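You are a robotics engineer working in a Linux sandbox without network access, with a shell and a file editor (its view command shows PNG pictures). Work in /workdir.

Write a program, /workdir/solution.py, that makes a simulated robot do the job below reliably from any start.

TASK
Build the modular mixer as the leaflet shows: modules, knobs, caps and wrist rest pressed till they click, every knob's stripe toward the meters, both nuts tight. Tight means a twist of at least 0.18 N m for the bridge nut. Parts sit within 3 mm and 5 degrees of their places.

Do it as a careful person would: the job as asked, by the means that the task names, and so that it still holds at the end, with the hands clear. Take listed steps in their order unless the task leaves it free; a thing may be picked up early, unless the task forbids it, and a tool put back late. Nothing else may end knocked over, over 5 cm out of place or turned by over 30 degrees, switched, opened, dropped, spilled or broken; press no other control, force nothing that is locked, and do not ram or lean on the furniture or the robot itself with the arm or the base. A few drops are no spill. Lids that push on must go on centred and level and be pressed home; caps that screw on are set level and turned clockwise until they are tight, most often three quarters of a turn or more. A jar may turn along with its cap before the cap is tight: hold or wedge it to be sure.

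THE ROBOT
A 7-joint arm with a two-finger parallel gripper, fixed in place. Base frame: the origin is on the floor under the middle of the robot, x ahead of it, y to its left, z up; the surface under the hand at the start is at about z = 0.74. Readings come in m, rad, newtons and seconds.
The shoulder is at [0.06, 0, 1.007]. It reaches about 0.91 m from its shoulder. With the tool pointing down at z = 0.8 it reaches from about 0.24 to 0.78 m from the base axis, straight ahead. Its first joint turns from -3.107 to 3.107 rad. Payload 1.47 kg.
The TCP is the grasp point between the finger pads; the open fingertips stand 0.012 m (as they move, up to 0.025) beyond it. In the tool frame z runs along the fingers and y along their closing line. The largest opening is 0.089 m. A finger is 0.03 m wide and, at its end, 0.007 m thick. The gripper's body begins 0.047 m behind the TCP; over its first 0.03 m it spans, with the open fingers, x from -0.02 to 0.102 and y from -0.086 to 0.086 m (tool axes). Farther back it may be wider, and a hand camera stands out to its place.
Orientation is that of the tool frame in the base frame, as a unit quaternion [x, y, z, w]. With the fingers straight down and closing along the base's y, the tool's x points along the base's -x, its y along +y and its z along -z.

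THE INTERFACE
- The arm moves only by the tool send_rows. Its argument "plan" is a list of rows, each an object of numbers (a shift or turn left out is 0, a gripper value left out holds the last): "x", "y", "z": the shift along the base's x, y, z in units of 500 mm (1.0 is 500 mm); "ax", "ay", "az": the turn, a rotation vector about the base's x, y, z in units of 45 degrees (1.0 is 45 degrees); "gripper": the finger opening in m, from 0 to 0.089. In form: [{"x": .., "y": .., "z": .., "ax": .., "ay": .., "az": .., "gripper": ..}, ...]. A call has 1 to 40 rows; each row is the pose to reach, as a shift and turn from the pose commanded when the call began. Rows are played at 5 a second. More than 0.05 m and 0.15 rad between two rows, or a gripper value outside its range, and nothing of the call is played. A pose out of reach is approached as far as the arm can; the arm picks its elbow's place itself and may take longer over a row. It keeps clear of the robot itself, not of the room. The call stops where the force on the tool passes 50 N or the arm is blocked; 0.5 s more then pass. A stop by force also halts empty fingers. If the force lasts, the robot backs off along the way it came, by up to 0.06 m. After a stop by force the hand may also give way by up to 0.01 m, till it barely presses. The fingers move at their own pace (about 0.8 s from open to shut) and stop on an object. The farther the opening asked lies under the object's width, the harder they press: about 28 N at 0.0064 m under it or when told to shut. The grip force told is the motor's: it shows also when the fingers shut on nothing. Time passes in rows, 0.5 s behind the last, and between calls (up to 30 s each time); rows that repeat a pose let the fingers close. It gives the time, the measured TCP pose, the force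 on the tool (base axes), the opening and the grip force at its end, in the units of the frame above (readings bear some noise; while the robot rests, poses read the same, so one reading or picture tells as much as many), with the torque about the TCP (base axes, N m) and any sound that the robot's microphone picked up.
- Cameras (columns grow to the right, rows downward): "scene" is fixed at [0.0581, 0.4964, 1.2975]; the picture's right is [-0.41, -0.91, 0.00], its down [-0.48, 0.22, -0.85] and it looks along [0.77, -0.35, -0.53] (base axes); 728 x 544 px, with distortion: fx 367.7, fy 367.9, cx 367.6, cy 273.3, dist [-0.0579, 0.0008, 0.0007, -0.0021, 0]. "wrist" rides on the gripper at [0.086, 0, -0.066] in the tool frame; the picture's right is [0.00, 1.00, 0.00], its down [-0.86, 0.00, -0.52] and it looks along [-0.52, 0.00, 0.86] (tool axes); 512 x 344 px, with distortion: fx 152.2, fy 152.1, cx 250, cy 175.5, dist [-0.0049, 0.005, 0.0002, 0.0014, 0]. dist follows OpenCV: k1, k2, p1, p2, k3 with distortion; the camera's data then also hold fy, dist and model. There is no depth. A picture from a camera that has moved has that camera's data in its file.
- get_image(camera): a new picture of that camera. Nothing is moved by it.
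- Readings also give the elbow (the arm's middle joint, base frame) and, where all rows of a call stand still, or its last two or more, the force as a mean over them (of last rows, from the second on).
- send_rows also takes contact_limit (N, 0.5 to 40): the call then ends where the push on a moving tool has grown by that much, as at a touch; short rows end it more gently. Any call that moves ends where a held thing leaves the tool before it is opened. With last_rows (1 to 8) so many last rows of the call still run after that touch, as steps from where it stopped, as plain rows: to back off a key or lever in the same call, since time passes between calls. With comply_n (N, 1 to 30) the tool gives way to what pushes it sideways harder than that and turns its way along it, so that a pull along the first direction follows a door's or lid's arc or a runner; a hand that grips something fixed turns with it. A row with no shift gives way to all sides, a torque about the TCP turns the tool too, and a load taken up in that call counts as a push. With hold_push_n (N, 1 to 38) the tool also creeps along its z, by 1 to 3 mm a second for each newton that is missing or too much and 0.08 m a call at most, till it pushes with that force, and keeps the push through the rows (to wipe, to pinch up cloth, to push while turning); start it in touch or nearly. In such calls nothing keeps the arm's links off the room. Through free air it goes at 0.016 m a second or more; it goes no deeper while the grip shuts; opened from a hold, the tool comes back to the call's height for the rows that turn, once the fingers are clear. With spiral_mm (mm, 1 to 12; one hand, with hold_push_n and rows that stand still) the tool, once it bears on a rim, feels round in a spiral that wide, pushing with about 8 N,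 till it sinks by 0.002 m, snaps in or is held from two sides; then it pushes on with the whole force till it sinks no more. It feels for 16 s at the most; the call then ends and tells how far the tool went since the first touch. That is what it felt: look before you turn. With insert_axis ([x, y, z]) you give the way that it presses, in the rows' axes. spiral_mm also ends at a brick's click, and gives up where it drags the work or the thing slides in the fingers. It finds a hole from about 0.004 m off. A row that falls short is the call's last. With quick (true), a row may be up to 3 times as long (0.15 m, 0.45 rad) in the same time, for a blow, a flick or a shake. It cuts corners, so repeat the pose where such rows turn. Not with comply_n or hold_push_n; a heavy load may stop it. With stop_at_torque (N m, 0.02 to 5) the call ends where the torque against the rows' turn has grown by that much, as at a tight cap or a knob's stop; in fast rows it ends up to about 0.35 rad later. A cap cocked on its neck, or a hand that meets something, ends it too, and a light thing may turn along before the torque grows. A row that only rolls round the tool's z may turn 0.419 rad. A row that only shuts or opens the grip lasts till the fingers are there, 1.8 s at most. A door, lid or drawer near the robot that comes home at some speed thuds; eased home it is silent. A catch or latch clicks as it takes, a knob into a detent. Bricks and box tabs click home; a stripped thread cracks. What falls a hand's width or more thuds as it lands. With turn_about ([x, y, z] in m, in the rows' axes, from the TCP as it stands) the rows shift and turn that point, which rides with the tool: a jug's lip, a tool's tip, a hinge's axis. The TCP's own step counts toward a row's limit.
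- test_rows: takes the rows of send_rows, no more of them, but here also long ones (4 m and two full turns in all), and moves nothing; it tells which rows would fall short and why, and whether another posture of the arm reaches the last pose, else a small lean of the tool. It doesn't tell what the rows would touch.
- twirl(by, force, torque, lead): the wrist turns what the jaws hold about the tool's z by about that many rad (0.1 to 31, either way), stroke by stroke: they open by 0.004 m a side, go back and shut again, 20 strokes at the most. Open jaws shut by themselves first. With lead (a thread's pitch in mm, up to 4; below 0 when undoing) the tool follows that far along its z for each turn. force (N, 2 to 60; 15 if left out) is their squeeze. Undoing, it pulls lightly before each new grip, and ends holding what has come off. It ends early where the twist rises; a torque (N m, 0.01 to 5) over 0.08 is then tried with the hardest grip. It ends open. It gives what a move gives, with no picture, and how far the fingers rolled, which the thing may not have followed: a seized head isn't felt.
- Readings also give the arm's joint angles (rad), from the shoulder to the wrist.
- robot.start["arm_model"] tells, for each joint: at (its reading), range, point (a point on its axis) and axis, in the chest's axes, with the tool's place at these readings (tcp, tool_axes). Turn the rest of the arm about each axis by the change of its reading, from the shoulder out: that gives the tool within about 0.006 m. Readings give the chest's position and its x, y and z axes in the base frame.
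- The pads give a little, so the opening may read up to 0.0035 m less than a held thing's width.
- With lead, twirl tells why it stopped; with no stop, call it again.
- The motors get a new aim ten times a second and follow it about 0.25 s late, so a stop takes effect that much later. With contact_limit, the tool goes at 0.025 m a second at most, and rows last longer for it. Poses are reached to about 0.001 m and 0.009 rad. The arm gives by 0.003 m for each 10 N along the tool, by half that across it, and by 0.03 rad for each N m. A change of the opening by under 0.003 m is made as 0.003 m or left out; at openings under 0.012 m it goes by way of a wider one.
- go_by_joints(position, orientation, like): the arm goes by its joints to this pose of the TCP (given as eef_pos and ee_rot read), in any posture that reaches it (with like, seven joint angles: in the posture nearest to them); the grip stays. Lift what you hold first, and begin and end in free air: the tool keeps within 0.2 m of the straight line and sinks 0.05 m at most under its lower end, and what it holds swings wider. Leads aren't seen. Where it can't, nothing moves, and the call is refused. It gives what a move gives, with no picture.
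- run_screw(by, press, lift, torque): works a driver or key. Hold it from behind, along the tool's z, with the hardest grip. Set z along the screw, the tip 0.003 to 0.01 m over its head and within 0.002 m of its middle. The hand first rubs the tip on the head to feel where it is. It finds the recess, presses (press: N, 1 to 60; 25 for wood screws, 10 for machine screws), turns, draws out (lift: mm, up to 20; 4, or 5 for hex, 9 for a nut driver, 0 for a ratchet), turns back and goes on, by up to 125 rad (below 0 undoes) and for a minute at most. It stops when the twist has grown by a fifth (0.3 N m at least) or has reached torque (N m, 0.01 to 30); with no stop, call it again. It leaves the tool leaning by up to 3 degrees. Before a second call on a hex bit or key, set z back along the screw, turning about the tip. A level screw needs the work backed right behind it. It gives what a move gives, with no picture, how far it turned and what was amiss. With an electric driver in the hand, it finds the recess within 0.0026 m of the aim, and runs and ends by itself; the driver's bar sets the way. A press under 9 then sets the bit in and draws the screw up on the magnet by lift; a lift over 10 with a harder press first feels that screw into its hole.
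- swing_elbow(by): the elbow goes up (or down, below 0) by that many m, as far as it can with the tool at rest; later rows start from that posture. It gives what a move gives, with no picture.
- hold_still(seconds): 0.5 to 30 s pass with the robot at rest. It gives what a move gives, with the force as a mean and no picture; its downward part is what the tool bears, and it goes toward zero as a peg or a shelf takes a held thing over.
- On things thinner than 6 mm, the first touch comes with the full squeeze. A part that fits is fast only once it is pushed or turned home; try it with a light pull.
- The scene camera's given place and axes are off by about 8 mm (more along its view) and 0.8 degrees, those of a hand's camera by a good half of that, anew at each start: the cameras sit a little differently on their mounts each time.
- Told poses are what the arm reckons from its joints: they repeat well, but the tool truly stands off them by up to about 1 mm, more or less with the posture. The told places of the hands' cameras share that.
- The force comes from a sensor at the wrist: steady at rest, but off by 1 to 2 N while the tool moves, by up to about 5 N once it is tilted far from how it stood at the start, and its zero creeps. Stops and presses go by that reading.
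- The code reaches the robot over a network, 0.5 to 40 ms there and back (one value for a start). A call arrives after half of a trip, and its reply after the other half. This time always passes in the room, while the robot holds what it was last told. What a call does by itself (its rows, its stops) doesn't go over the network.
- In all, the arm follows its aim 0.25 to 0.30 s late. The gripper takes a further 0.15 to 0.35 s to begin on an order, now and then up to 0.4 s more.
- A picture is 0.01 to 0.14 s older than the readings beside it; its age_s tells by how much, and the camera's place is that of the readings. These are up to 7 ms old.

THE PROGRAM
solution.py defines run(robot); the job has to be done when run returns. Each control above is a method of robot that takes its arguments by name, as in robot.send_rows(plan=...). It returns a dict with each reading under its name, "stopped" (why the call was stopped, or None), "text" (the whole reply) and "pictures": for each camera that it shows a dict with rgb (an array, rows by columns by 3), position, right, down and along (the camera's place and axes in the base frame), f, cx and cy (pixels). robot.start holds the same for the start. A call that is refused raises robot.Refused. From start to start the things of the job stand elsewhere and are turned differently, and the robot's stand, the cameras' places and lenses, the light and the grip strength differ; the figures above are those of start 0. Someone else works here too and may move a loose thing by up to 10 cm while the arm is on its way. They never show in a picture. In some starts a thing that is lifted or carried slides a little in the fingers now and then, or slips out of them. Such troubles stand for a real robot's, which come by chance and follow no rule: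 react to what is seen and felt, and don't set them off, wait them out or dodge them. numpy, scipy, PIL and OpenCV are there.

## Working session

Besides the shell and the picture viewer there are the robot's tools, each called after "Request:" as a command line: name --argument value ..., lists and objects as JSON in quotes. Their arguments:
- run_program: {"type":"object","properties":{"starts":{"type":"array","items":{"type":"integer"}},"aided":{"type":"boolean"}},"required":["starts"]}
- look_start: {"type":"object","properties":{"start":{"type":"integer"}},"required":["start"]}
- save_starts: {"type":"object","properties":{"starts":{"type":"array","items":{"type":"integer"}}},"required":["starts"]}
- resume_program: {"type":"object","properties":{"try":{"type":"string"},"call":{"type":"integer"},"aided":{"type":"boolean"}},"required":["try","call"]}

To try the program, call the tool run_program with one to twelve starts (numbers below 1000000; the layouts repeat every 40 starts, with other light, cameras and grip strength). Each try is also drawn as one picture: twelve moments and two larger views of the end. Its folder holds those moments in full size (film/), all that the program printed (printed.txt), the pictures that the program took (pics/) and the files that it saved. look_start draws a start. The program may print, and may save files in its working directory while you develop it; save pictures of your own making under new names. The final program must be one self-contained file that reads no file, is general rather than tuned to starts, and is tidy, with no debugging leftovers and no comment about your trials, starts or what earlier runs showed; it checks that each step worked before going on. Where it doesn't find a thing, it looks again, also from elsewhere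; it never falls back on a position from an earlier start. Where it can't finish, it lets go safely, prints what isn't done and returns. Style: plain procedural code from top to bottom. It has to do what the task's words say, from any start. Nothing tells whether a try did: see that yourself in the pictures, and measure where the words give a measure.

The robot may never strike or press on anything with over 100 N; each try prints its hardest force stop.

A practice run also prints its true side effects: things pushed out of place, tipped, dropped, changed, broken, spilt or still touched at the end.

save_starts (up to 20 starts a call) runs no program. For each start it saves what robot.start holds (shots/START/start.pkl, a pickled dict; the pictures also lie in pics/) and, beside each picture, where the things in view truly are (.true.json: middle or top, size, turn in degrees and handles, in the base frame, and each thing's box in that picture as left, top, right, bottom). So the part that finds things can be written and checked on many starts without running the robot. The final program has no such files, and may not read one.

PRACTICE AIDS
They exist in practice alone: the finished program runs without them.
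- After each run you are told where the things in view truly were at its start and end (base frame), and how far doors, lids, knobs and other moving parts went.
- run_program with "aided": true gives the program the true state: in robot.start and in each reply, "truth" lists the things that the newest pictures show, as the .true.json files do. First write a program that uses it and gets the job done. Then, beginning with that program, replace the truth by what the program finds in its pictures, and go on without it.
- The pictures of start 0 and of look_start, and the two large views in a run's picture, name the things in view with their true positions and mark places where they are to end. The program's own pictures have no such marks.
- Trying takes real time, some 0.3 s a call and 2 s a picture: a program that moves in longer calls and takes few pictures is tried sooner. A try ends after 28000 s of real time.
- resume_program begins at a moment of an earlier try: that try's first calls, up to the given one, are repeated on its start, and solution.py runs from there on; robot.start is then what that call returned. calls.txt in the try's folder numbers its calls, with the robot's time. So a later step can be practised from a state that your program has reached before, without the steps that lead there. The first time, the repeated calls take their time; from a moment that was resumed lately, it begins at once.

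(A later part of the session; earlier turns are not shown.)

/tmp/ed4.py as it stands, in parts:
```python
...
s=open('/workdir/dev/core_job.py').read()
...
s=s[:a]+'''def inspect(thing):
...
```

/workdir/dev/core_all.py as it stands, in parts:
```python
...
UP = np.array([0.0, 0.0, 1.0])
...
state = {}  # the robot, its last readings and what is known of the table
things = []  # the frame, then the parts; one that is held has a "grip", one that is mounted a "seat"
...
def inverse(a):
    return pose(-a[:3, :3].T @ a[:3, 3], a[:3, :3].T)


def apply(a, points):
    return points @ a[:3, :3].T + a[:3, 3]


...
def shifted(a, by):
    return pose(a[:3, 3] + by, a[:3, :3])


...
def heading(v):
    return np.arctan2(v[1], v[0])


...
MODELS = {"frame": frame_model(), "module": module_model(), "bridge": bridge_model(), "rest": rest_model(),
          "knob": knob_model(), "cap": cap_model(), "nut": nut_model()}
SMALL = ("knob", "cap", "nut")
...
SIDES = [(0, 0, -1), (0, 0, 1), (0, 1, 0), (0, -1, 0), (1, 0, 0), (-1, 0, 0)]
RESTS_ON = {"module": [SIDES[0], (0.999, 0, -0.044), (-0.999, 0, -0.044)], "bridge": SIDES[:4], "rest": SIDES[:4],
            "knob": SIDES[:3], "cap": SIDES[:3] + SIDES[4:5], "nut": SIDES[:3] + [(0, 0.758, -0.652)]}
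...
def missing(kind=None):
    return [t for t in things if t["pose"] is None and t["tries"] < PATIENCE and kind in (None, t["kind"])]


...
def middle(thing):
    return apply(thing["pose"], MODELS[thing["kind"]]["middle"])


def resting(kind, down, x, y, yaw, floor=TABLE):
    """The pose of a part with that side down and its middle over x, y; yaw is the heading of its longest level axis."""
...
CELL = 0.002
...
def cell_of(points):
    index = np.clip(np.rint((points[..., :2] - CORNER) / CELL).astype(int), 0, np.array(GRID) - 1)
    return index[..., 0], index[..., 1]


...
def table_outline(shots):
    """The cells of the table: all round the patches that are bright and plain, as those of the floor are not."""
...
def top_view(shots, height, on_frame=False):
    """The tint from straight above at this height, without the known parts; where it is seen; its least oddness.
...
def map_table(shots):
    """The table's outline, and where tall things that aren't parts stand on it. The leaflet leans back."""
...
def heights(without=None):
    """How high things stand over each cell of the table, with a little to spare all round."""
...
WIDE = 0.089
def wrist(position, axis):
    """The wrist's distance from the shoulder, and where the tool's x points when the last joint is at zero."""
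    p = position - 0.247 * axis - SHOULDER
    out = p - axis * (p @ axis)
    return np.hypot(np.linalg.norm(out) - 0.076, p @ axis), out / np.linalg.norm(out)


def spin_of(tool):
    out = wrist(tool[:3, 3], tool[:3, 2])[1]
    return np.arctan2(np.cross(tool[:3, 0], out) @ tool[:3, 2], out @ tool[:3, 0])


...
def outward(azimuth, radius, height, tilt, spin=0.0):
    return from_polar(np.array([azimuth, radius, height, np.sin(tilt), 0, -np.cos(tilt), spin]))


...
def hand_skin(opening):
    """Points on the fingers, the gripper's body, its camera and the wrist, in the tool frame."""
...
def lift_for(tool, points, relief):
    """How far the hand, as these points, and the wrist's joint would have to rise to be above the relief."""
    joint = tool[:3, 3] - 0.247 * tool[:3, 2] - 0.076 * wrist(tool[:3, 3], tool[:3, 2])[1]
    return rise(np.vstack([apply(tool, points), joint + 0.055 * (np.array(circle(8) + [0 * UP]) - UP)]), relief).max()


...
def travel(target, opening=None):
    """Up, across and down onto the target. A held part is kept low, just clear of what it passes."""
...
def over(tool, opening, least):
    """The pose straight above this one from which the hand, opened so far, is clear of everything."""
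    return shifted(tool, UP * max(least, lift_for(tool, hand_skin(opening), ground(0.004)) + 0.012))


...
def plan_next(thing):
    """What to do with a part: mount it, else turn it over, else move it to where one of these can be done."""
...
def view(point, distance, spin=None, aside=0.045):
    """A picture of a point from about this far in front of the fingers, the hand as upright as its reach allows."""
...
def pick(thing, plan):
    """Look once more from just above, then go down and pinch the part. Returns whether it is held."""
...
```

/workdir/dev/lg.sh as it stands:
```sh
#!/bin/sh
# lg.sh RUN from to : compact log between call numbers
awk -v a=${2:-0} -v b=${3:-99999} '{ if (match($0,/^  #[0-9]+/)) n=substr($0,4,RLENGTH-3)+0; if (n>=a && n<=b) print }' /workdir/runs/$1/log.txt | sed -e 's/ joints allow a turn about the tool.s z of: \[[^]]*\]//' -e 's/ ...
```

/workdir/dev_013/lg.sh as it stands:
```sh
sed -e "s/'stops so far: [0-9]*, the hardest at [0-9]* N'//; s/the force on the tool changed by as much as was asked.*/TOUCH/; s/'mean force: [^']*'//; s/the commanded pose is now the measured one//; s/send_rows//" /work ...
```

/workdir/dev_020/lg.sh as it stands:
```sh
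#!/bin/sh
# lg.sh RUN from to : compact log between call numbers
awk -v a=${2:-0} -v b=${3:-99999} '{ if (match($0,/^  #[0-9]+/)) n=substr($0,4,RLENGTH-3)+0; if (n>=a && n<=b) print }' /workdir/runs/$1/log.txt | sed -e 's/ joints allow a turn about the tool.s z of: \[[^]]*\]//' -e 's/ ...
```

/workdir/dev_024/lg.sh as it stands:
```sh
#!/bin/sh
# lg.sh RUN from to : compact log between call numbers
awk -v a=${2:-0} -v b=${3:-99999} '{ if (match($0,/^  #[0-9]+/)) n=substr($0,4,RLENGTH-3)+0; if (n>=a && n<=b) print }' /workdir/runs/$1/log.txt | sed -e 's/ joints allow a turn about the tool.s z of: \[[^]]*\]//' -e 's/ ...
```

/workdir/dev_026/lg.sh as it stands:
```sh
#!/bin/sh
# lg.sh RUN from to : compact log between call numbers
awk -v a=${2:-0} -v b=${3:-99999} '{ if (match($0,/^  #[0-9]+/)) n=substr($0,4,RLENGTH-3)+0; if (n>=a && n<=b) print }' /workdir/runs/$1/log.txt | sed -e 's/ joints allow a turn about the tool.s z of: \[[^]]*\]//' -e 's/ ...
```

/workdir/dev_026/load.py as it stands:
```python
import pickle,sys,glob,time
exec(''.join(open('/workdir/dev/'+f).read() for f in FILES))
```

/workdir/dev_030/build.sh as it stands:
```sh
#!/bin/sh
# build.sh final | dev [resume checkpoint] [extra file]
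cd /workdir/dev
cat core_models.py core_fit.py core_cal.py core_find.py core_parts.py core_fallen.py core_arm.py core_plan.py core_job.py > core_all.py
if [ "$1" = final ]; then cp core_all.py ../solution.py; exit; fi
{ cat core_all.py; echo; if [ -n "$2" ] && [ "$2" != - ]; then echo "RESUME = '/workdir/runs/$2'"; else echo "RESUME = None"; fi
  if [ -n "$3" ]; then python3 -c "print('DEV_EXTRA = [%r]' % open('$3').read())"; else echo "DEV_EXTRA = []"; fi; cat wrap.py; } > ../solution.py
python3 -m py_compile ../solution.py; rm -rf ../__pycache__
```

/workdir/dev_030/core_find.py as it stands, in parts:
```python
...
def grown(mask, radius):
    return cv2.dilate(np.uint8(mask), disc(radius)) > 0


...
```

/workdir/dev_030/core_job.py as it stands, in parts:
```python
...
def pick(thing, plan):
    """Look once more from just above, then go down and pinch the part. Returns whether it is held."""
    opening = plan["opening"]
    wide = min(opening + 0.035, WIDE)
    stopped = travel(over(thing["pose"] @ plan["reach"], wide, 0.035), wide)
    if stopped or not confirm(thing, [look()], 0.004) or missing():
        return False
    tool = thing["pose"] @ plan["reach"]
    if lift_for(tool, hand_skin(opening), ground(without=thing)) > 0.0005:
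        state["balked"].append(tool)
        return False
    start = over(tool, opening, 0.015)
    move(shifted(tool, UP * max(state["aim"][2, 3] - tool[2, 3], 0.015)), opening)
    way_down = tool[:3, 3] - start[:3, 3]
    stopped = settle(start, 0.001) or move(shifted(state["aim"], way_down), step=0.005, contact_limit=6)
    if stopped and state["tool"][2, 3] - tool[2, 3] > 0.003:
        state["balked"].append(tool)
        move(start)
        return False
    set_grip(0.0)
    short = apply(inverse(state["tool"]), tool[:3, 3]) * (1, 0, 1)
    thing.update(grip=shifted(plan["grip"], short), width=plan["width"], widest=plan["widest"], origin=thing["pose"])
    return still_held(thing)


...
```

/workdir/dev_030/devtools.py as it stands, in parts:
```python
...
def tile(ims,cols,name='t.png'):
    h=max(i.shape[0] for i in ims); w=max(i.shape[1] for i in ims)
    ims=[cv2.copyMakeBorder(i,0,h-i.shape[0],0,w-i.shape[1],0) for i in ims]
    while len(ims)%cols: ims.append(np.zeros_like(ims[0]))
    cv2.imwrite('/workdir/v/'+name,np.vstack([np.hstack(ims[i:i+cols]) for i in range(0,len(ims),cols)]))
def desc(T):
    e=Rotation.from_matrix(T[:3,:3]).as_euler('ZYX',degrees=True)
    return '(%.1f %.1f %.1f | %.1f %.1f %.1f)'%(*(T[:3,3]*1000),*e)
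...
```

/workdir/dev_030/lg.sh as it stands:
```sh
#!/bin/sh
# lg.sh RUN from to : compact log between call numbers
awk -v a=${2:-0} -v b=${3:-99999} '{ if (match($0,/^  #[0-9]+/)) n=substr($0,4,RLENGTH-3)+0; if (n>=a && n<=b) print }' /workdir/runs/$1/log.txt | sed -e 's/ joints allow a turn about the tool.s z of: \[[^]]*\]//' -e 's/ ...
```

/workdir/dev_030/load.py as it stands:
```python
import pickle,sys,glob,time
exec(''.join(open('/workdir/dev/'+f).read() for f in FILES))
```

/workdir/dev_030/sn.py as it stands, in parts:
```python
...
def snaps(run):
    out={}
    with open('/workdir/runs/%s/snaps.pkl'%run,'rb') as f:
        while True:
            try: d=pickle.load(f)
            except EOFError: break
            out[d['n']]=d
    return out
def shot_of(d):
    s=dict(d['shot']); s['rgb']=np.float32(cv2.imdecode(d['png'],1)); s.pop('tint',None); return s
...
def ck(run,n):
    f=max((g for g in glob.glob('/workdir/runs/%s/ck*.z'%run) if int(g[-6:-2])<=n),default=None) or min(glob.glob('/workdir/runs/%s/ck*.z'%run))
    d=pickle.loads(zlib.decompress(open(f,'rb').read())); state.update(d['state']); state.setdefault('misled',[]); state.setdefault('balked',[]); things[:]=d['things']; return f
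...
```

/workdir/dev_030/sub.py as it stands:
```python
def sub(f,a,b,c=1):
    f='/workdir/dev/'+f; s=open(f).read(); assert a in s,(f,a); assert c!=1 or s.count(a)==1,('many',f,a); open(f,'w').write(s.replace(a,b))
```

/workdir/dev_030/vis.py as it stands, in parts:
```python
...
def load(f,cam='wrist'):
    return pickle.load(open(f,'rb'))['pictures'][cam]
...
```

```bash
cd /workdir && cat dev/core_plan.py | sed -n 1,400p | sed -n '/how to take a part/,/- looking/p'
```

```text
# ---------------------------------------------------------------- how to take a part and where to put it

STEEPEST = np.cos(np.radians(57))

# How far off level, in degrees, each kind may be let go and still settle on the side meant.
LET_GO_TILTS = {"module": (0, 36), "bridge": (0, 36), "rest": (0, 42),
                "knob": (0, 15, 28), "cap": (0, 15, 28), "nut": (0, 15, 25)}


def underside(place):
    """The part's own axis that points down."""
    down = -place[2, :3]
    return np.sign(down) * (np.abs(down) == np.abs(down).max())


def grips(thing, relief, pitches, shifts=(0,), rolls=(0,), gap=GAP):
    """Ways to pinch a part where it lies, the best first. The hand may be pitched about its closing line, shifted till
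    only the fingers' lower corners hold, or rolled off the part's faces.
    "reach" is the hand's pose at the part, "grip" the part's in the hand."""
    place, found, down, roomy = thing["pose"], [], underside(thing["pose"]), ground(0.006, thing)
    level = [pinch for pinch in MODELS[thing["kind"]]["pinches"] if abs(pinch[1] @ down) < 0.1]
    for pinch, way, pitch, shift, roll in product(level, (1, -1), np.radians(pitches), shifts, np.radians(rolls)):
        if shift > 9 + 12 * abs(pitch):
            continue
        centre, axis, width, depths, drawback = pinch
        y, z = way * axis, down * np.cos(pitch) + np.cross(axis, down) * np.sin(pitch)
        square, opening = pose(centre, np.column_stack([np.cross(y, z), y, z])), width + 2 * gap + 0.04 * abs(roll)
        for depth in depths:
            back = pose((-np.copysign(shift * MM, square[:3, 0] @ down), 0, depth - fingertip(width)))
            reach = square @ pose(turn=(roll, 0, 0)) @ back
            tool = place @ reach
            if -tool[2, 2] > STEEPEST and fits(tool, opening, relief):
                balks = sum(np.linalg.norm((tool - t)[:3, 2:] * (0.03, 1)) < 0.006 and abs(tool[:, 1] @ t[:, 1]) > 0.97
                            for t in state["balked"])
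                cramped = lift_for(tool, hand_skin(opening), roomy) > 0
                cost = (drawback + 0.5 * pitch ** 2 + 70 * (depths[0] - depth) + 0.02 * spin_of(tool) ** 2
                        + 0.04 * shift + 2 * abs(roll) + 0.3 * cramped + 0.7 * balks)
                found.append({"cost": cost, "reach": reach, "grip": inverse(square @ back), "width": width,
                              "widest": width + 0.005 + 0.04 * abs(roll), "opening": opening, "drawback": drawback})
    return sorted(found, key=lambda g: g["cost"])


def free_seats(thing):
    """The free seats on the frame that this part belongs on, in each turn that it may have there."""
    taken = [t["seat"][:3, 3] for t in things if "seat" in t]
    turns = {"cap": 2, "rest": 2, "nut": 12}.get(thing["kind"], 1)
    own = [seat for kind, colour, seat in SEATS if kind == thing["kind"] and thing["colour"] in (None, colour)]
    return [seat @ pose(turn=UP * 2 * np.pi * i / turns) for seat in own for i in range(turns)
            if not any(np.allclose(seat[:3, 3], t) for t in taken)]


def plan_mounting(thing, relief):
    """A grip with which a part that stands upright on the table goes straight onto a seat, or None."""
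    if not upright(thing) or propped(thing):
        return None
    place, plans, at_seat = thing["pose"], [], ground(without=thing)
    for grip in [g for g in grips(thing, relief, (0,)) if g["drawback"] < 0.5][:40]:
        for seat in free_seats(thing):
            tool = things[0]["pose"] @ seat @ inverse(grip["grip"])
            swing = abs(spin_of(tool) - spin_of(place @ inverse(grip["grip"])))
            cost = grip["cost"] + 0.03 * spin_of(tool) ** 2 + 0.02 * swing
            if thing["kind"] == "knob":
                cost += 0.15 * (1 - grip["grip"][0, 1]) + 0.3 * abs(grip["grip"][1, 1])
            plans.append((cost, tool, dict(grip, seat=seat)))
    plans.sort(key=lambda p: p[0])
    return next((plan for _, tool, plan in plans if fits(tool, plan["width"] + 0.008, at_seat)), None)


def laid(kind, place, down):
    """The part turned the shortest way till this side of it is down, and lowered onto the table."""
    now = place[:3, :3] @ down / np.linalg.norm(down)
    axis = np.cross(now, -UP)
    place = nudged(place, 0.0, axis / max(np.linalg.norm(axis), 1e-9) * np.arccos(np.clip(-now[2], -1, 1)))
    return shifted(place, -UP * lowest(place, MODELS[kind]["corners"]))


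def turn_overs(thing, relief):
    """Ways to turn a part a quarter turn toward upright: a grip, the side to let go on, the side that it ends on."""
    kind, place, down = thing["kind"], thing["pose"], underside(thing["pose"])
    sides = SIDES[:1] if down[2] < 0.5 else [s for s in SIDES[2:] if MODELS[kind]["half"] @ np.abs(s) < 0.05]
    ways = []
    for grip in grips(thing, relief, (0, 20, -20, 30, -30, 38, -38, 45, -45, 52, -52)):
        for side in np.array(sides, float):
            for tilt in np.radians(LET_GO_TILTS[kind]):
                lean = side * np.cos(tilt) + down * np.sin(tilt)
                tool = laid(kind, place, lean) @ inverse(grip["grip"])
                if -tool[2, 2] > STEEPEST and lowest(tool, hand_skin(grip["width"] + 0.008)) > 0.0015:
                    ways.append(dict(grip, cost=grip["cost"] + tilt ** 2 + 1 + tool[2, 2], lean=lean, side=side))
    return sorted(ways, key=lambda w: w["cost"])


def landings(thing, way, avoid=None):
    """Poses on a free part of the table at which the hand can let go of the part, the nearest first."""
    kind, shape = thing["kind"], MODELS[thing["kind"]]
    relief = ground(0.004, thing)
    free = state["top"] & (relief == 0)
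    if avoid is not None:
        free[around(avoid, 0.07)] = False
    free = ndimage.distance_transform_edt(free) * CELL
    lying = laid(kind, thing["pose"], way["lean"])
    centre = apply(lying, shape["middle"])
    places = cells_at(0)[::12, ::12][free[::12, ::12] > 0.04]
    out = np.hypot(*places[:, :2].T)
    costs = np.linalg.norm(places - centre, axis=1) + 2 * np.maximum(np.abs(out - 0.5) - 0.12, 0)
    yaws, given = np.radians(np.arange(-180, 180, 20)), []
    for index in np.argsort(costs[:, None] + 0.03 * np.abs(yaws), None)[:8000]:
        spot, yaw = places[index // len(yaws)], yaws[index % len(yaws)]
        if all(np.linalg.norm(spot - p) > 0.05 or abs(wrap(yaw - q)) > 0.8 for p, q in given):
            place = flat(*spot[:2], yaw, 0) @ shifted(lying, -centre * (1, 1, 0))
            tool = place @ inverse(way["grip"])
            if (free[cell_of(apply(place, shape["skin"][::3]))].min() > 0.024 and abs(spin_of(tool)) < 2.5
                    and fits(tool, way["width"] + 2 * GAP, relief)):
                given.append((spot, yaw))
                yield place


def moves(thing, relief):
    """Ways to take a part and lay it down again on the same side; awkward grips are tried only if there is no other."""
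    kind, place = thing["kind"], thing["pose"]
    side = max(RESTS_ON[kind] + SIDES, key=lambda d: np.dot(d, -place[2, :3]) + 0.01 * (d in RESTS_ON[kind]))
    side = np.array(side, float)
    found = grips(thing, relief, range(-48, 49, 12))
    if not found and kind in SMALL:
        relief = np.minimum(relief, ground(without=thing))
        found = grips(thing, relief, range(-54, 55, 9), shifts=(0, 5, 9, 13, 16), gap=0.003)
    elif not found:
        found = grips(thing, relief, range(-48, 49, 12), rolls=(10, -10, 18, -18, 26, -26))
    return [dict(grip, lean=side, side=side) for grip in found]


def plan_next(thing):
    """What to do with a part: mount it, else turn it over, else move it to where one of these can be done."""
    kind, place, relief = thing["kind"], thing["pose"], ground()
    plan = plan_mounting(thing, relief)
    if plan:
        return plan
    for find_ways in [moves] if upright(thing) or propped(thing) and kind != "module" else [turn_overs, moves]:
        for way in find_ways(thing, relief)[:16:2]:
            for landing in list(islice(landings(thing, way), 8)):
                thing["pose"] = laid(kind, landing, way["side"])
                good = plan_mounting(thing, ground()) if upright(thing) else turn_overs(thing, ground())
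                thing["pose"], plan = place, plan or dict(way, landing=landing)
                if good:
                    return dict(way, landing=landing)
        if plan:
            return plan
    return None


def plan_clearing(thing):
    """A loose neighbour that keeps the hand from this part and a plan to move it away, or None twice."""
    for other in sorted(loose(), key=lambda t: np.linalg.norm(middle(t) - middle(thing)))[1:6]:
        if moves(thing, ground(without=other)):
            for way in moves(other, ground())[:8]:
                for landing in landings(other, way, middle(thing)):
                    return other, dict(way, landing=landing)
    return None, None
```

```bash
cd /workdir && dev/lg.sh 034_start274 405 424 210 | head -30; echo =====; dev/lg.sh 034_start271 560 610 210 | head -30; dev/lg.sh 034_start271 484 490 210
```

```text
#405 3 t876 p[527.2 -31.7 813.7] F[0.0 0.1 0.2] Tz0.02 w25.2 g0
#406 4 t878 p[526.7 -31.8 848.3] F[-0.2 0.0 -0.1] Tz0.02 w25.2 g0
PRESS cap14.white True : snap
ADVANCE bridge17.None tries 0 call 406
#407 22 t884 p[630.2 -343.8 855.2] F[-0.1 0.1 -0.3] Tz0.02 w88.5 g0
confirm @408 bridge17.None True 0.95 (712.8 -377.1 740.0|97.0 -0.0 -0.0) moved 0.0 
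inspect bridge17.None (712.8 -377.1 740.0|97.0 -0.0 -0.0) 
PLAN bridge17.None cost 0.11 w36 tilt 24 spin -1.1 land (496.0 -352.0 740.0|117.0 -0.0 -0.0) side [ 0.  0. -1.] 0.7s
#409 29 t891 p[698.3 -362.5 1031.7] F[-0.1 0.3 0.1] Tz0.02 w82.3 g0 out of reach, approached as far as the arm can: row 26 (row 26: the arm is stretched; short by 0.015 m and 0.0 rad)
#410 4 t892 p[697.5 -361.8 1035.1] F[-0.2 0.1 0.1] Tz0.01 w82.3 g0 out of reach, approached as far as the arm can: row 1 (row 1: the arm is stretched; short by 0.014 m and 0.0 rad)
ADVANCE bridge17.None tries 1 call 410
#411 29 t900 p[692.5 -323.5 848.5] F[-0.4 0.3 0.1] Tz0.01 w88.5 g0
confirm @412 bridge17.None True 0.94 (713.3 -377.0 740.0|97.0 0.0 -0.0) moved 0.0 
inspect bridge17.None (713.3 -377.0 740.0|97.0 0.0 -0.0) 
PLAN bridge17.None cost 0.11 w36 tilt 24 spin -1.1 land (496.0 -352.0 740.0|117.0 0.0 -0.0) side [ 0.  0. -1.] 0.8s
#413 29 t907 p[699.2 -361.6 1032.2] F[-0.6 0.3 -0.3] Tz0.05 w82.3 g0 out of reach, approached as far as the arm can: row 26 (row 26: the arm is stretched; short by 0.015 m and 0.0 rad)
#414 4 t908 p[698.2 -361.4 1034.3] F[0.0 0.2 0.0] Tz0.00 w82.3 g0 out of reach, approached as far as the arm can: row 1 (row 1: the arm is stretched; short by 0.014 m and 0.0 rad)
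ADVANCE bridge17.None tries 2 call 414
#415 29 t915 p[692.5 -323.8 848.4] F[-0.2 0.1 -0.2] Tz0.01 w88.5 g0
confirm @416 bridge17.None True 0.94 (713.3 -377.0 740.0|96.9 0.0 -0.0) moved 0.0 
inspect bridge17.None (713.3 -377.0 740.0|96.9 0.0 -0.0) 
PLAN bridge17.None cost 0.11 w36 tilt 24 spin -1.1 land (496.0 -352.0 740.0|116.9 0.0 -0.0) side [ 0.  0. -1.] 0.8s
#417 29 t922 p[698.7 -363.0 1032.0] F[-0.1 0.0 -0.2] Tz0.04 w82.3 g0 out of reach, approached as far as the arm can: row 26 (row 26: the arm is stretched; short by 0.015 m and 0.0 rad)
#418 4 t923 p[698.0 -362.1 1035.2] F[-0.3 0.4 0.1] Tz0.02 w82.3 g0 out of reach, approached as far as the arm can: row 1 (row 1: the arm is stretched; short by 0.013 m and 0.0 rad)
ADVANCE bridge17.None tries 3 call 418
#419 29 t930 p[691.6 -323.6 848.4] F[-0.2 -0.1 0.2] Tz0.02 w88.5 g0
confirm @420 bridge17.None True 0.93 (713.1 -377.1 740.0|97.0 0.0 -0.0) moved 0.0 
inspect bridge17.None (713.1 -377.1 740.0|97.0 0.0 -0.0) 
PLAN bridge17.None cost 0.11 w36 tilt 24 spin -1.1 land (496.0 -352.0 740.0|117.0 -0.0 0.0) side [ 0.  0. -1.] 0.8s
#421 29 t938 p[698.5 -362.4 1032.0] F[-0.3 0.2 0.4] Tz0.03 w82.3 g0 out of reach, approached as far as the arm can: row 26 (row 26: the arm is stretched; short by 0.015 m and 0.0 rad)
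=====
#561 6 t1355 p[764.7 -208.1 816.8] F[-0.5 0.2 -0.6] Tz0.00 w88.9 g0
confirm @562 nut20.gold True 0.80 (778.0 -211.9 740.0|0.0 0.0 -0.0) moved 0.0 
inspect nut20.gold (778.0 -211.9 740.0|0.0 0.0 -0.0) 
PLAN nut20.gold cost 0.02 w26 tilt 12 spin 0.3 land (592.0 -184.0 740.0|0.0 0.0 -0.0) side [ 0.  0. -1.] 1.3s
#563 36 t1365 p[753.7 -206.2 1027.5] F[-0.5 0.5 -0.2] Tz-0.02 w72.8 g0 out of reach, approached as far as the arm can: row 33 (row 33: the arm is stretched; short by 0.021 m and 0.0 rad)
#564 4 t1366 p[752.9 -206.1 1030.0] F[-0.7 0.7 -0.5] Tz-0.04 w72.8 g0 out of reach, approached as far as the arm can: row 1 (row 1: the arm is stretched; short by 0.015 m and 0.0 rad)
ADVANCE nut20.gold tries 4 call 564
#565 28 t1373 p[688.1 -211.2 817.7] F[-0.6 0.4 -0.4] Tz-0.01 w88.9 g0
confirm @566 nut20.gold True 1.02 (777.0 -212.9 740.0|-0.0 -0.0 0.0) moved 0.0 
inspect nut20.gold (777.0 -212.9 740.0|-0.0 -0.0 0.0) 
PLAN nut20.gold cost 0.02 w26 tilt 12 spin -0.1 land (592.0 -184.0 740.0|-0.0 -0.0 0.0) side [ 0.  0. -1.] 1.4s
#567 29 t1381 p[753.6 -204.8 1031.3] F[-0.7 0.7 -0.5] Tz-0.01 w72.8 g0 out of reach, approached as far as the arm can: row 26 (row 26: the arm is stretched; short by 0.021 m and 0.0 rad)
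#568 4 t1382 p[752.7 -204.4 1034.9] F[-0.2 0.6 -0.6] Tz-0.03 w72.8 g0 out of reach, approached as far as the arm can: row 1 (row 1: the arm is stretched; short by 0.013 m and 0.0 rad)
ADVANCE nut20.gold tries 5 call 568
#569 28 t1389 p[694.5 -177.5 818.4] F[-0.6 0.1 -0.4] Tz0.01 w88.9 g0
confirm @570 nut20.gold True 1.02 (777.1 -212.7 740.0|0.0 0.0 0.0) moved 0.0 
inspect nut20.gold (777.1 -212.7 740.0|0.0 0.0 0.0) 
PLAN nut20.gold cost 0.02 w26 tilt 12 spin 0.3 land (592.0 -184.0 740.0|0.0 0.0 0.0) side [ 0.  0. -1.] 1.4s
#571 28 t1397 p[752.9 -206.7 1027.4] F[-0.1 0.7 -0.8] Tz-0.01 w72.8 g0 out of reach, approached as far as the arm can: row 25 (row 25: the arm is stretched; short by 0.021 m and 0.0 rad)
#572 4 t1398 p[751.8 -206.6 1030.4] F[-0.3 0.6 -0.7] Tz-0.02 w72.8 g0 out of reach, approached as far as the arm can: row 1 (row 1: the arm is stretched; short by 0.014 m and 0.0 rad)
ADVANCE nut20.gold tries 6 call 572
#573 30 t1406 p[731.7 -212.8 818.0] F[-0.1 0.5 -0.1] Tz0.00 w88.9 g0
confirm @574 nut20.gold True 0.91 (776.6 -212.8 740.0|0.0 -0.0 0.0) moved 0.0 
inspect nut20.gold (776.6 -212.8 740.0|0.0 -0.0 0.0) 
PLAN nut20.gold cost 0.02 w26 tilt 12 spin 0.3 land (592.0 -184.0 740.0|0.0 -0.0 0.0) side [ 0.  0. -1.] 1.4s
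#575 30 t1414 p[753.8 -206.5 1027.4] F[-0.2 0.4 -0.6] Tz-0.01 w72.8 g0 out of reach, approached as far as the arm can: row 27 (row 27: the arm is stretched; short by 0.02 m and 0.0 rad)
#576 4 t1415 p[751.5 -206.3 1035.3] F[-0.3 0.9 0.0] Tz-0.02 w72.8 g0 out of reach, approached as far as the arm can: row 1 (row 1: the arm is stretched; short by 0.01 m and 0.0 rad)
ADVANCE nut20.gold tries 7 call 576
#577 30 t1423 p[732.6 -212.1 817.6] F[-0.7 0.3 0.0] Tz0.01 w88.9 g0
confirm @578 nut20.gold True 0.90 (776.7 -212.9 740.0|-0.0 -0.0 0.0) moved 0.0 
#485 9 t1026 p[697.1 -414.7 806.7] F[-0.2 0.4 -0.5] Tz-0.03 w72.8 g0
confirm @486 nut19.gold True 0.84 (706.2 -418.2 740.0|0.0 -0.0 -0.0) moved 0.5 
#487 2 t1027 p[697.2 -414.6 806.6] F[-0.1 0.2 -0.4] Tz-0.02 w38.1 g0
#488 3 t1028 p[698.0 -413.7 793.5] F[0.0 0.5 -0.7] Tz-0.03 w38.1 g0
#489 6{cl6} t1030 p[697.6 -414.4 771.8] F[-0.3 0.4 -0.6] Tz-0.03 w38.1 g0
#490 3 t1032 p[697.7 -414.4 772.0] F[0.1 0.4 -0.3] Tz-0.04 w26.0 g28
```

```bash
cd /workdir && sed -n 1523,1550p final_031.py; sed -n 595,615p final_031.py;  sed -n 726,743p final_031.py; sed -n 934,952p final_031.py; cat dev/p2.py
```

```text
# ---------------------------------------------------------------- looking

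def view(point, distance, spin=None, aside=0.045):
    """A picture of a point from about this far in front of the fingers, the hand as upright as its reach allows."""
    spin = np.clip(spin_of(state["aim"]), -1.5, 1.5) if spin is None else spin
    part, relief, choices = held(), ground(0.01), []
    points = hand_skin(state["width"] if part else WIDE)
    if part:
        points = np.vstack([points, apply(part["grip"], MODELS[part["kind"]]["skin"])])
    for tilt in (0, 0.2, 0.4, 0.6, 0.8):
        for turn in (0, 0.6, -0.6, 1.3, -1.3):
            for side in (aside, aside - 0.045, aside + 0.045):
                tool = outward(heading(point), np.hypot(*point[:2]), point[2], tilt, np.clip(spin + turn, -2.4, 2.4))
                tool = tool @ pose((-side, 0, -distance))
                up = max(0, lift_for(tool, points, relief) + 0.02)
                tool = shifted(tool, UP * up)
                cost = tilt + 0.3 * abs(turn) + 4 * abs(side - aside) + 12 * up + 9 * (not reachable(tool, 0.012))
                choices.append((cost, tool))
    travel(min(choices, key=lambda c: c[0])[1], None if part else WIDE)
    return look()


def all_round(point, distance, aside):
    """Pictures of a point from three sides."""
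    first = np.copysign(2.1, spin_of(state["aim"]))
    return [view(point, distance, spin, aside) for spin in (first, 0.0, -first)]


# ---------------------------------------------------------------- views from above

CELL = 0.002
CORNER = np.array([-0.2, -1.0])
GRID = (650, 1000)


def cell_of(points):
    index = np.clip(np.rint((points[..., :2] - CORNER) / CELL).astype(int), 0, np.array(GRID) - 1)
    return index[..., 0], index[..., 1]


def cells_at(height, window=np.s_[:, :]):
    x, y = np.meshgrid(*[CORNER[i] + CELL * np.arange(GRID[i])[window[i]] for i in (0, 1)], indexing="ij")
    return np.stack([x, y, np.full(x.shape, TABLE + height)], -1)


def blur(image, sigma):
    return cv2.GaussianBlur(np.float32(image), (0, 0), sigma)


def map_table(shots):
    """The table's outline, and where tall things that aren't parts stand on it. The leaflet leans back."""
    state["top"] = table_outline(shots)
    tint, seen, least = top_view(shots, 0)
    coloured = (oddness(tint, np.inf) > 2) & (tint.max(2) > -0.8) & (radii() > 0.6)
    tall = opened(seen & (least > 1) & (state["top"] | coloured), 0.03)
    state["tall"] = np.float32(grown(tall, 0.012)) * 0.3
    white = np.all(np.abs(shades(blur(tint, 3)) - (0.35, 0, 0)) < (0.3, 0.15, 0.9), 2)
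    paper = ndimage.label(opened(tall & white, 0.02))[0]
    if paper.any():
        leaflet = paper == np.bincount(paper[paper > 0]).argmax()
        rim = cv2.boxPoints(cv2.minAreaRect(np.int32(np.argwhere(leaflet)))) * CELL + CORNER
        sides = [side / np.linalg.norm(side) for side in np.roll(rim, 1, 0) - rim]
        back = max(sides, key=lambda way: way @ rim.mean(0))
        slope = np.maximum(1.9 * (cells_at(0)[..., :2] @ back - np.min(rim @ back) + 0.008), 0)
        state["tall"] = np.float32(np.where(grown(leaflet, 0.08), np.minimum(state["tall"], slope), state["tall"]))


def heights(without=None):
    """How high things stand over each cell of the table, with a little to spare all round."""
    out = np.zeros(GRID, np.float32)
    for thing in known():
        if thing is not without and "grip" not in thing:
            shape, back = MODELS[thing["kind"]], inverse(thing["pose"])
            window = around(middle(thing), np.linalg.norm(shape["half"]) + 0.004)
            cells = cells_at(0.3, window)
            enter, leave = crossing(shape["boxes"], apply(back, cells.reshape(-1, 3)), -back[:3, 2], 0.0002)
            tops = np.where(enter < leave, 0.3 - enter, 0).max(0)
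            out[window] = np.maximum(out[window], tops.reshape(cells.shape[:2]))
    return cv2.dilate(out, np.ones((3, 3)))


def rise(points, relief):
    """How far the points would have to rise to be above the relief."""
    return relief[cell_of(points)] + TABLE - points[..., 2]


exec(open('/workdir/dev/sn.py').read())
# p2.py RUN:n ... : plan every loose part at that checkpoint
for a in sys.argv[1:]:
    run,n=a.split(':'); ck(run,int(n)); print(a,'missing',[t['kind'] for t in things if t['pose'] is None])
    for i,t in enumerate(things):
        if not i or t['pose'] is None or 'seat' in t: continue
        t0=time.time(); r=plan_next(t); m=middle(t)
        if not r: print('  ',i,t['kind'],desc(t['pose']),'r %.3f NONE %.1fs'%(np.hypot(*m[:2]),time.time()-t0)); continue
        T=t['pose']@inverse(r['grip'])
        if 'seat' not in r: print('  ',i,t['kind'],'r %.3f'%np.hypot(*m[:2]),'up' if upright(t) else 'lying','cost %.2f w%.0f tilt %.0f spin %.1f'%(r['cost'],r['width']*1e3,np.degrees(np.arccos(min(1,-T[2,2]))),spin_of(T)),'side',np.round(r['side'],1),'%.1fs'%(time.time()-t0))
```

```bash
cd /workdir && cat dev/sn.py | head -40; cat > dev/t1.py <<'E'
exec(open('/workdir/dev/sn.py').read().split("if __name__")[0]) if False else None
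E
rm dev/t1.py; cat dev/rel.py
```

```text
FILES=['core_all.py','devtools.py']
exec(open('/workdir/dev/load.py').read())
import zlib
def snaps(run):
    out={}
    with open('/workdir/runs/%s/snaps.pkl'%run,'rb') as f:
        while True:
            try: d=pickle.load(f)
            except EOFError: break
            out[d['n']]=d
    return out
def shot_of(d):
    s=dict(d['shot']); s['rgb']=np.float32(cv2.imdecode(d['png'],1)); s.pop('tint',None); return s
def restore(d):
    import copy
    things[:]=copy.deepcopy(d['things']); state['mount']=d['mount']
    if d['table'] is not None: state['table']=d['table']
    return shot_of(d)
def ck(run,n):
    f=max((g for g in glob.glob('/workdir/runs/%s/ck*.z'%run) if int(g[-6:-2])<=n),default=None) or min(glob.glob('/workdir/runs/%s/ck*.z'%run))
    d=pickle.loads(zlib.decompress(open(f,'rb').read())); state.update(d['state']); state.setdefault('misled',[]); state.setdefault('balked',[]); things[:]=d['things']; return f
def pic(d,scale=2,marks=True):
    s=restore(d); im=overlay(s,things if marks else [],scale); cv2.putText(im,str(d['n']),(5,20),0,0.7,(0,255,255),2); return im
if __name__=='__main__' and len(sys.argv)>2 and sys.argv[0].endswith('sn.py'):
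    ims=[]; S={}
    sc=float(sys.argv[1])
    for a in sys.argv[2:]:
        if '_' in a: S=snaps(a); continue
        n=min(S,key=lambda k:abs(k-int(a.rstrip('r')))); ims.append(pic(S[n],sc,not a.endswith('r')))
    tile(ims,1 if len(ims)==1 else 2 if len(ims)<=4 or sc>1.1 else 3)
exec(open('/workdir/dev/sn.py').read())
ims=[]
for a in sys.argv[1:]:
    run,n=a.split(':'); ck(run,int(n)); g=ground()
    im=cv2.applyColorMap(np.uint8(np.clip(np.sqrt(g/0.3),0,1)*255),cv2.COLORMAP_JET); im[~state['top']&(g==0)]=0
    im=im[::-1,::-1][30:570,50:850].copy(); cv2.putText(im,a,(5,20),0,0.7,(255,255,255),2)
    for t in things:
        if t['pose'] is not None and 'seat' not in t and t['kind']!='frame':
            i,j=cell_of(middle(t)); cv2.putText(im,t['kind'][0]+str([k for k,u in enumerate(things) if u is t][0]),(int(999-j-50+6),int(649-i-30)),0,0.45,(255,255,255),1)
    ims.append(cv2.resize(im,None,fx=0.8,fy=0.8,interpolation=cv2.INTER_AREA))
tile(ims,2)
```

```bash
cd /workdir && export OMP_NUM_THREADS=1 && python3 dev/rel.py 034_start274:410 034_start271:564 && cp v/t.png v/u.png && python3 dev/sn.py 1.2 034_start274 408r 034_start271 562r && python3 - <<'E'
import cv2,numpy as np
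a,b=cv2.imread('/workdir/v/u.png'),cv2.imread('/workdir/v/t.png')
w=max(a.shape[1],b.shape[1]); pad=lambda x:np.pad(x,((0,0),(0,w-x.shape[1]),(0,0)))
cv2.imwrite('/workdir/v/t.png',np.vstack([pad(a),pad(b)]))
E
```

```text
(no output)
```

View /workdir/v/t.png

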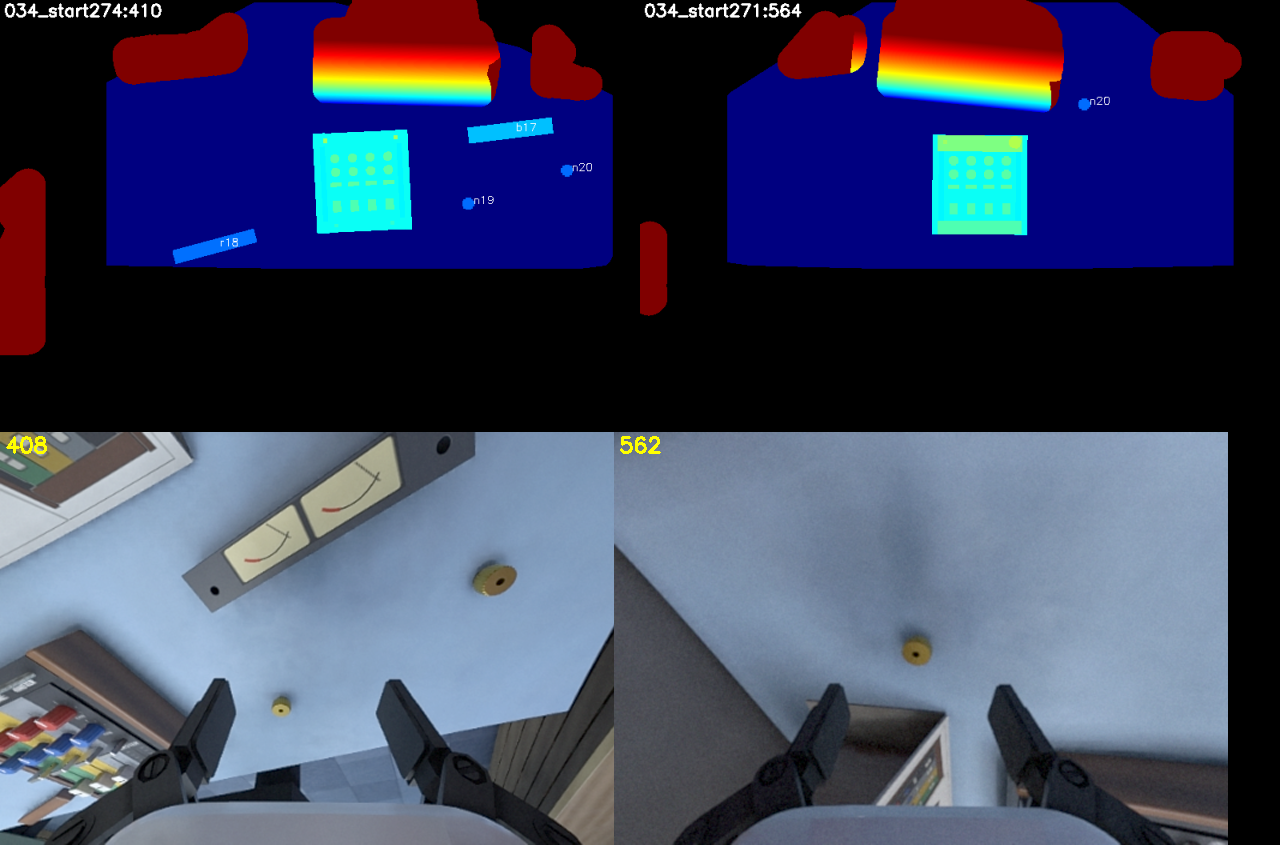

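```bash
cd /workdir && export OMP_NUM_THREADS=1 && nproc && cat > dev/m1.py <<'E'
exec(open('/workdir/dev/sn.py').read())
# m1.py RUN : recompute the pieces of map_table and keep them
run=sys.argv[1]; S=snaps(run); f=ck(run,0); n0=int(f[-6:-2])
shots=[shot_of(S[n]) for n in sorted(S) if n<=n0]
old=state['tall'].copy(); state['tall']*=0
keep=[t['pose'] for t in things]
for t in things:
    if t['kind'] in SMALL: t['pose']=None
top=table_outline(shots); tint,seen,least=top_view(shots,0)
pickle.dump(dict(top=top,tint=np.float16(tint),seen=seen,least=np.float16(least),old=old),open('/tmp/map_%s.pkl'%run,'wb'))
E
ls -d runs/03[024]_start* | xargs -n1 basename | xargs -P 8 -n1 python3 dev/m1.py; ls /tmp/map_* | wc -l
cat > dev/m2.py <<'E'
exec(open('/workdir/dev/sn.py').read())
ims=[]
for f in sorted(glob.glob('/tmp/map_*.pkl')):
    d=pickle.load(open(f,'rb')); g=d['old']
    im=cv2.applyColorMap(np.uint8(np.clip(np.sqrt(g/0.3),0,1)*255),cv2.COLORMAP_JET); im[~d['top']&(g==0)]=0
    im=im[::-1,::-1][20:330,50:850].copy(); im=cv2.resize(im,None,fx=0.4,fy=0.4,interpolation=cv2.INTER_AREA); cv2.putText(im,f[-7:-4],(5,115),0,0.5,(255,255,255),1); ims.append(im)
tile(ims,4)
E
python3 dev/m2.py
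```

```text
1
36
```

View /workdir/v/t.png

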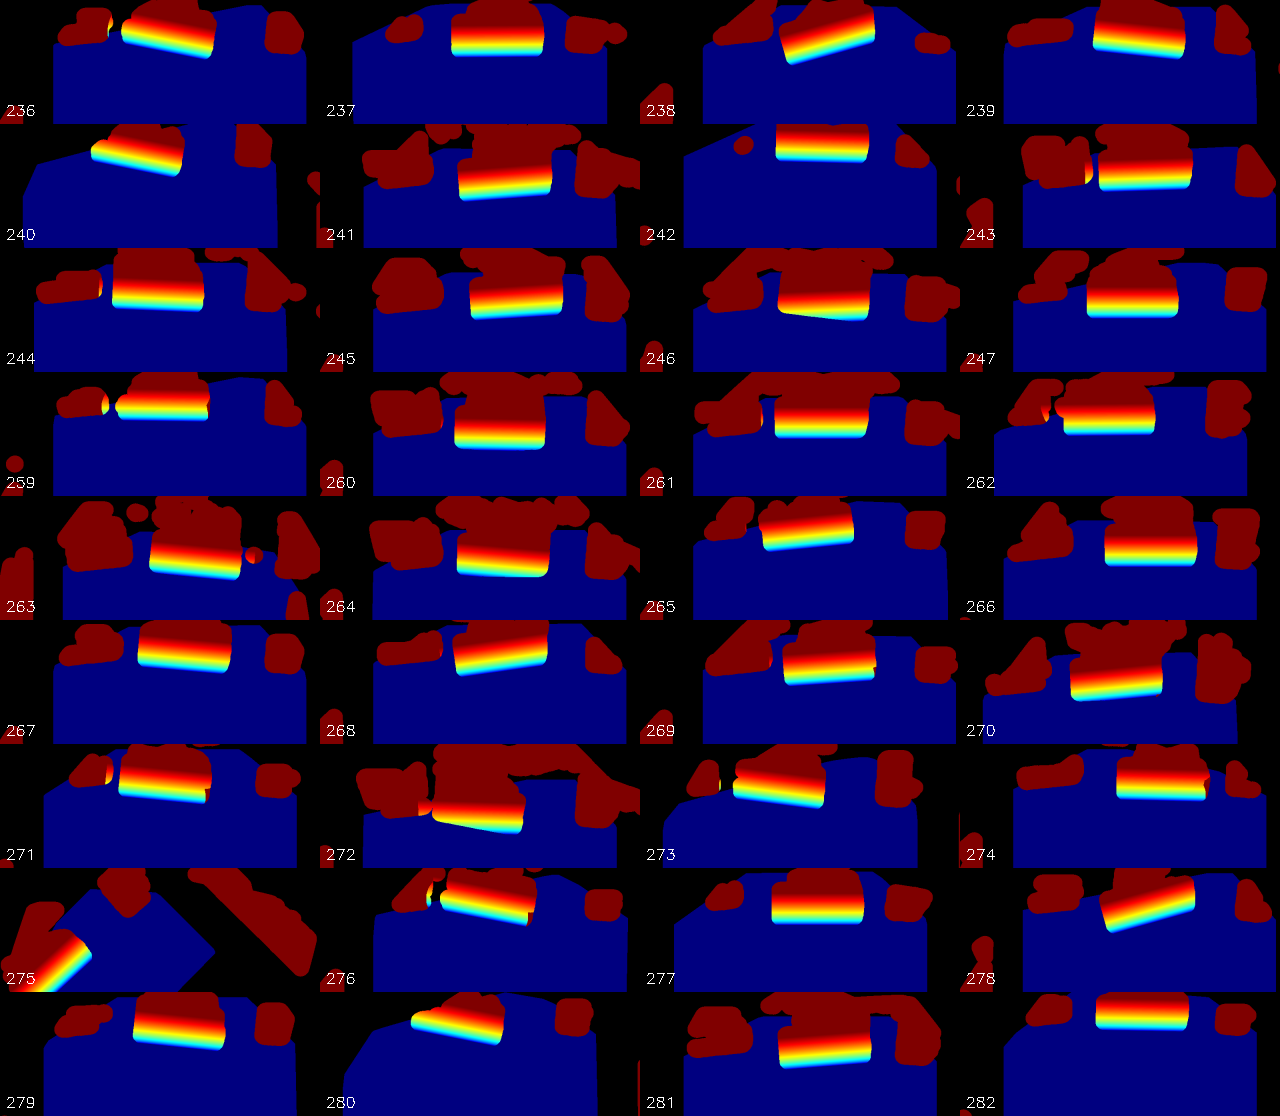

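```bash
cd /workdir && export OMP_NUM_THREADS=1 && cp -r dev dev_034 && cat > dev/st.py <<'E'
exec(open('/workdir/dev/sn.py').read())
# st.py N seed : parts at random places near tall things, kinematic stub
import copy
bad=[]
def play(poses, opening=None, **k):
    if opening is not None: state['width']=opening
    for p in poses:
        if wrist(p[:3,3],p[:3,2])[0]>0.655 or abs(spin_of(p))>3.3:
            bad.append(p); return 'out of reach'
        state['aim']=state['tool']=p
def look(): return None
def confirm(*a): return True
def still_held(t): return 'grip' in t
rng=np.random.default_rng(int(sys.argv[2])); runs=sorted(os.path.basename(r) for r in glob.glob('/workdir/runs/03[024]_start*'))
NEW=len(sys.argv)>3
tally={}
for it in range(int(sys.argv[1])):
    run=runs[rng.integers(len(runs))] if it%2 else '034_start%d'%rng.choice([271,274,276]); ck(run,0)
    if NEW:
        d=pickle.load(open('/tmp/map_%s.pkl'%run,'rb'))
        table_outline=lambda s:d['top']; top_view=lambda s,h:(np.float32(d['tint']),d['seen'],np.float32(d['least'])); map_table(None)
    kind=rng.choice(['nut','knob','cap','bridge','rest','module']); t=next(t for t in things if t['kind']==kind)
    for u in things[1:]: u['pose']=None; u['tries']=99
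    if kind=='module': t['colour']='mic'
    d2=ndimage.distance_transform_edt(state['tall']==0)*CELL; occ=(heights()>0)|~state['top']
    while True:
        x,y=rng.uniform(0,0.9),rng.uniform(-0.7,0.8)
        P=resting(kind,SIDES[0] if rng.random()<0.6 else RESTS_ON[kind][rng.integers(len(RESTS_ON[kind]))],x,y,rng.uniform(-3.14,3.14)); c=cell_of(apply(P,MODELS[kind]['skin']))
        if 0.3<np.hypot(x,y)<0.86 and 0.015<d2[c].min()<0.1 and not occ[c].any(): break
    t['pose']=P; state['aim']=state['tool']=outward(heading(P[:3,3])+0.3,0.5,0.9,0.1); state['width']=0.03; state['balked']=[]
    res='noplan'
    for k in range(4):
        bad.clear(); view(middle(t),0.07 if kind in SMALL else 0.1); v=len(bad); bad.clear()
        plan=plan_next(t)
        if not plan: break
        if not pick(t,plan): res='nopick'; continue
        state['width']=plan['width']; res='ok%d'%k+('v' if v else '')+('p' if bad else ''); bad.clear()
        travel(shifted((things[0]['pose']@plan['seat'] if 'seat' in plan else plan['landing'])@inverse(t['grip']),UP*0.03))
        if bad: res+=' carry'
        break
    tally[res]=tally.get(res,0)+1
    if res!='ok0': print(it,run[-3:],kind,desc(P),'r %.3f gap %.3f'%(np.hypot(x,y),d2[c].min()),res,flush=True)
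print(tally)
E
grep -q 'import os\|, os' dev/load.py dev/devtools.py || sed -i '2i import os' dev/st.py
time timeout 560 python3 dev/st.py 120 1
```

```text
7 259 cap (770.4 -51.0 740.0 | 166.5 0.0 0.0) r 0.772 gap 0.032 noplan
44 276 nut (736.3 -411.4 746.4 | -17.0 0.0 -49.3) r 0.842 gap 0.064 noplan
47 241 knob (789.9 238.2 740.0 | -86.0 0.0 0.0) r 0.825 gap 0.020 noplan
68 274 cap (748.9 -70.5 756.0 | -92.5 0.0 -180.0) r 0.752 gap 0.016 noplan
73 241 bridge (676.6 339.1 740.0 | 112.1 0.0 0.0) r 0.757 gap 0.034 nopick
79 247 bridge (724.9 -361.8 740.0 | 52.1 0.0 0.0) r 0.810 gap 0.055 nopick
86 276 rest (718.0 464.0 740.0 | -65.2 0.0 0.0) r 0.855 gap 0.073 noplan
92 276 cap (832.5 -212.4 740.0 | -31.2 0.0 0.0) r 0.859 gap 0.030 noplan
{'ok0': 112, 'noplan': 6, 'nopick': 2}
real	2m49.246s
user	2m40.193s
sys	0m8.994s
```

```bash
cd /workdir/dev && export OMP_NUM_THREADS=1 && grep -l 'def map_table' core_*.py; grep -l 'def pick' core_*.py; python3 - <<'E'
exec(open('/workdir/dev/sub.py').read())
sub('core_find.py','''        state["tall"] = np.float32(np.where(grown(leaflet, 0.08), np.minimum(state["tall"], slope), state["tall"]))
''','''        blocks = ndimage.label(state["tall"] * grown(leaflet, 0.14))[0]
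        leaning = blocks == blocks[leaflet][0]
        state["tall"][leaning] = np.minimum(state["tall"], slope)[leaning]
''')
sub('core_job.py','''    opening = plan["opening"]
    wide = min(opening + 0.035, WIDE)
    stopped = travel(over(thing["pose"] @ plan["reach"], wide, 0.035), wide)
    if stopped or not confirm(thing, [look()], 0.004) or missing():
        return False
''','''    opening, tool = plan["opening"], thing["pose"] @ plan["reach"]
    wide = min(opening + 0.035, WIDE)
    if lift_for(tool, hand_skin(wide), state["tall"]) > 0.035:
        wide = opening
    if travel(over(tool, wide, 0.035), wide):
        state["balked"].append(tool)
        return False
    if not confirm(thing, [look()], 0.004) or missing():
        return False
''')
E
cd /workdir; sh dev/build.sh dev; time timeout 560 python3 dev/st.py 120 1 new
```

```text
core_all.py
core_find.py
core_all.py
core_job.py
7 259 cap (770.4 -51.0 740.0 | 166.5 0.0 0.0) r 0.772 gap 0.032 noplan
44 276 nut (736.3 -411.4 746.4 | -17.0 0.0 -49.3) r 0.842 gap 0.064 noplan
47 241 knob (789.9 238.2 740.0 | -86.0 0.0 0.0) r 0.825 gap 0.020 noplan
68 274 cap (748.9 -70.5 756.0 | -92.5 0.0 -180.0) r 0.752 gap 0.016 noplan
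86 276 rest (718.0 464.0 740.0 | -65.2 0.0 0.0) r 0.855 gap 0.073 noplan
92 276 cap (832.5 -212.4 740.0 | -31.2 0.0 0.0) r 0.859 gap 0.030 noplan
{'ok0': 114, 'noplan': 6}
real	3m29.498s
user	3m20.443s
sys	0m8.162s
```

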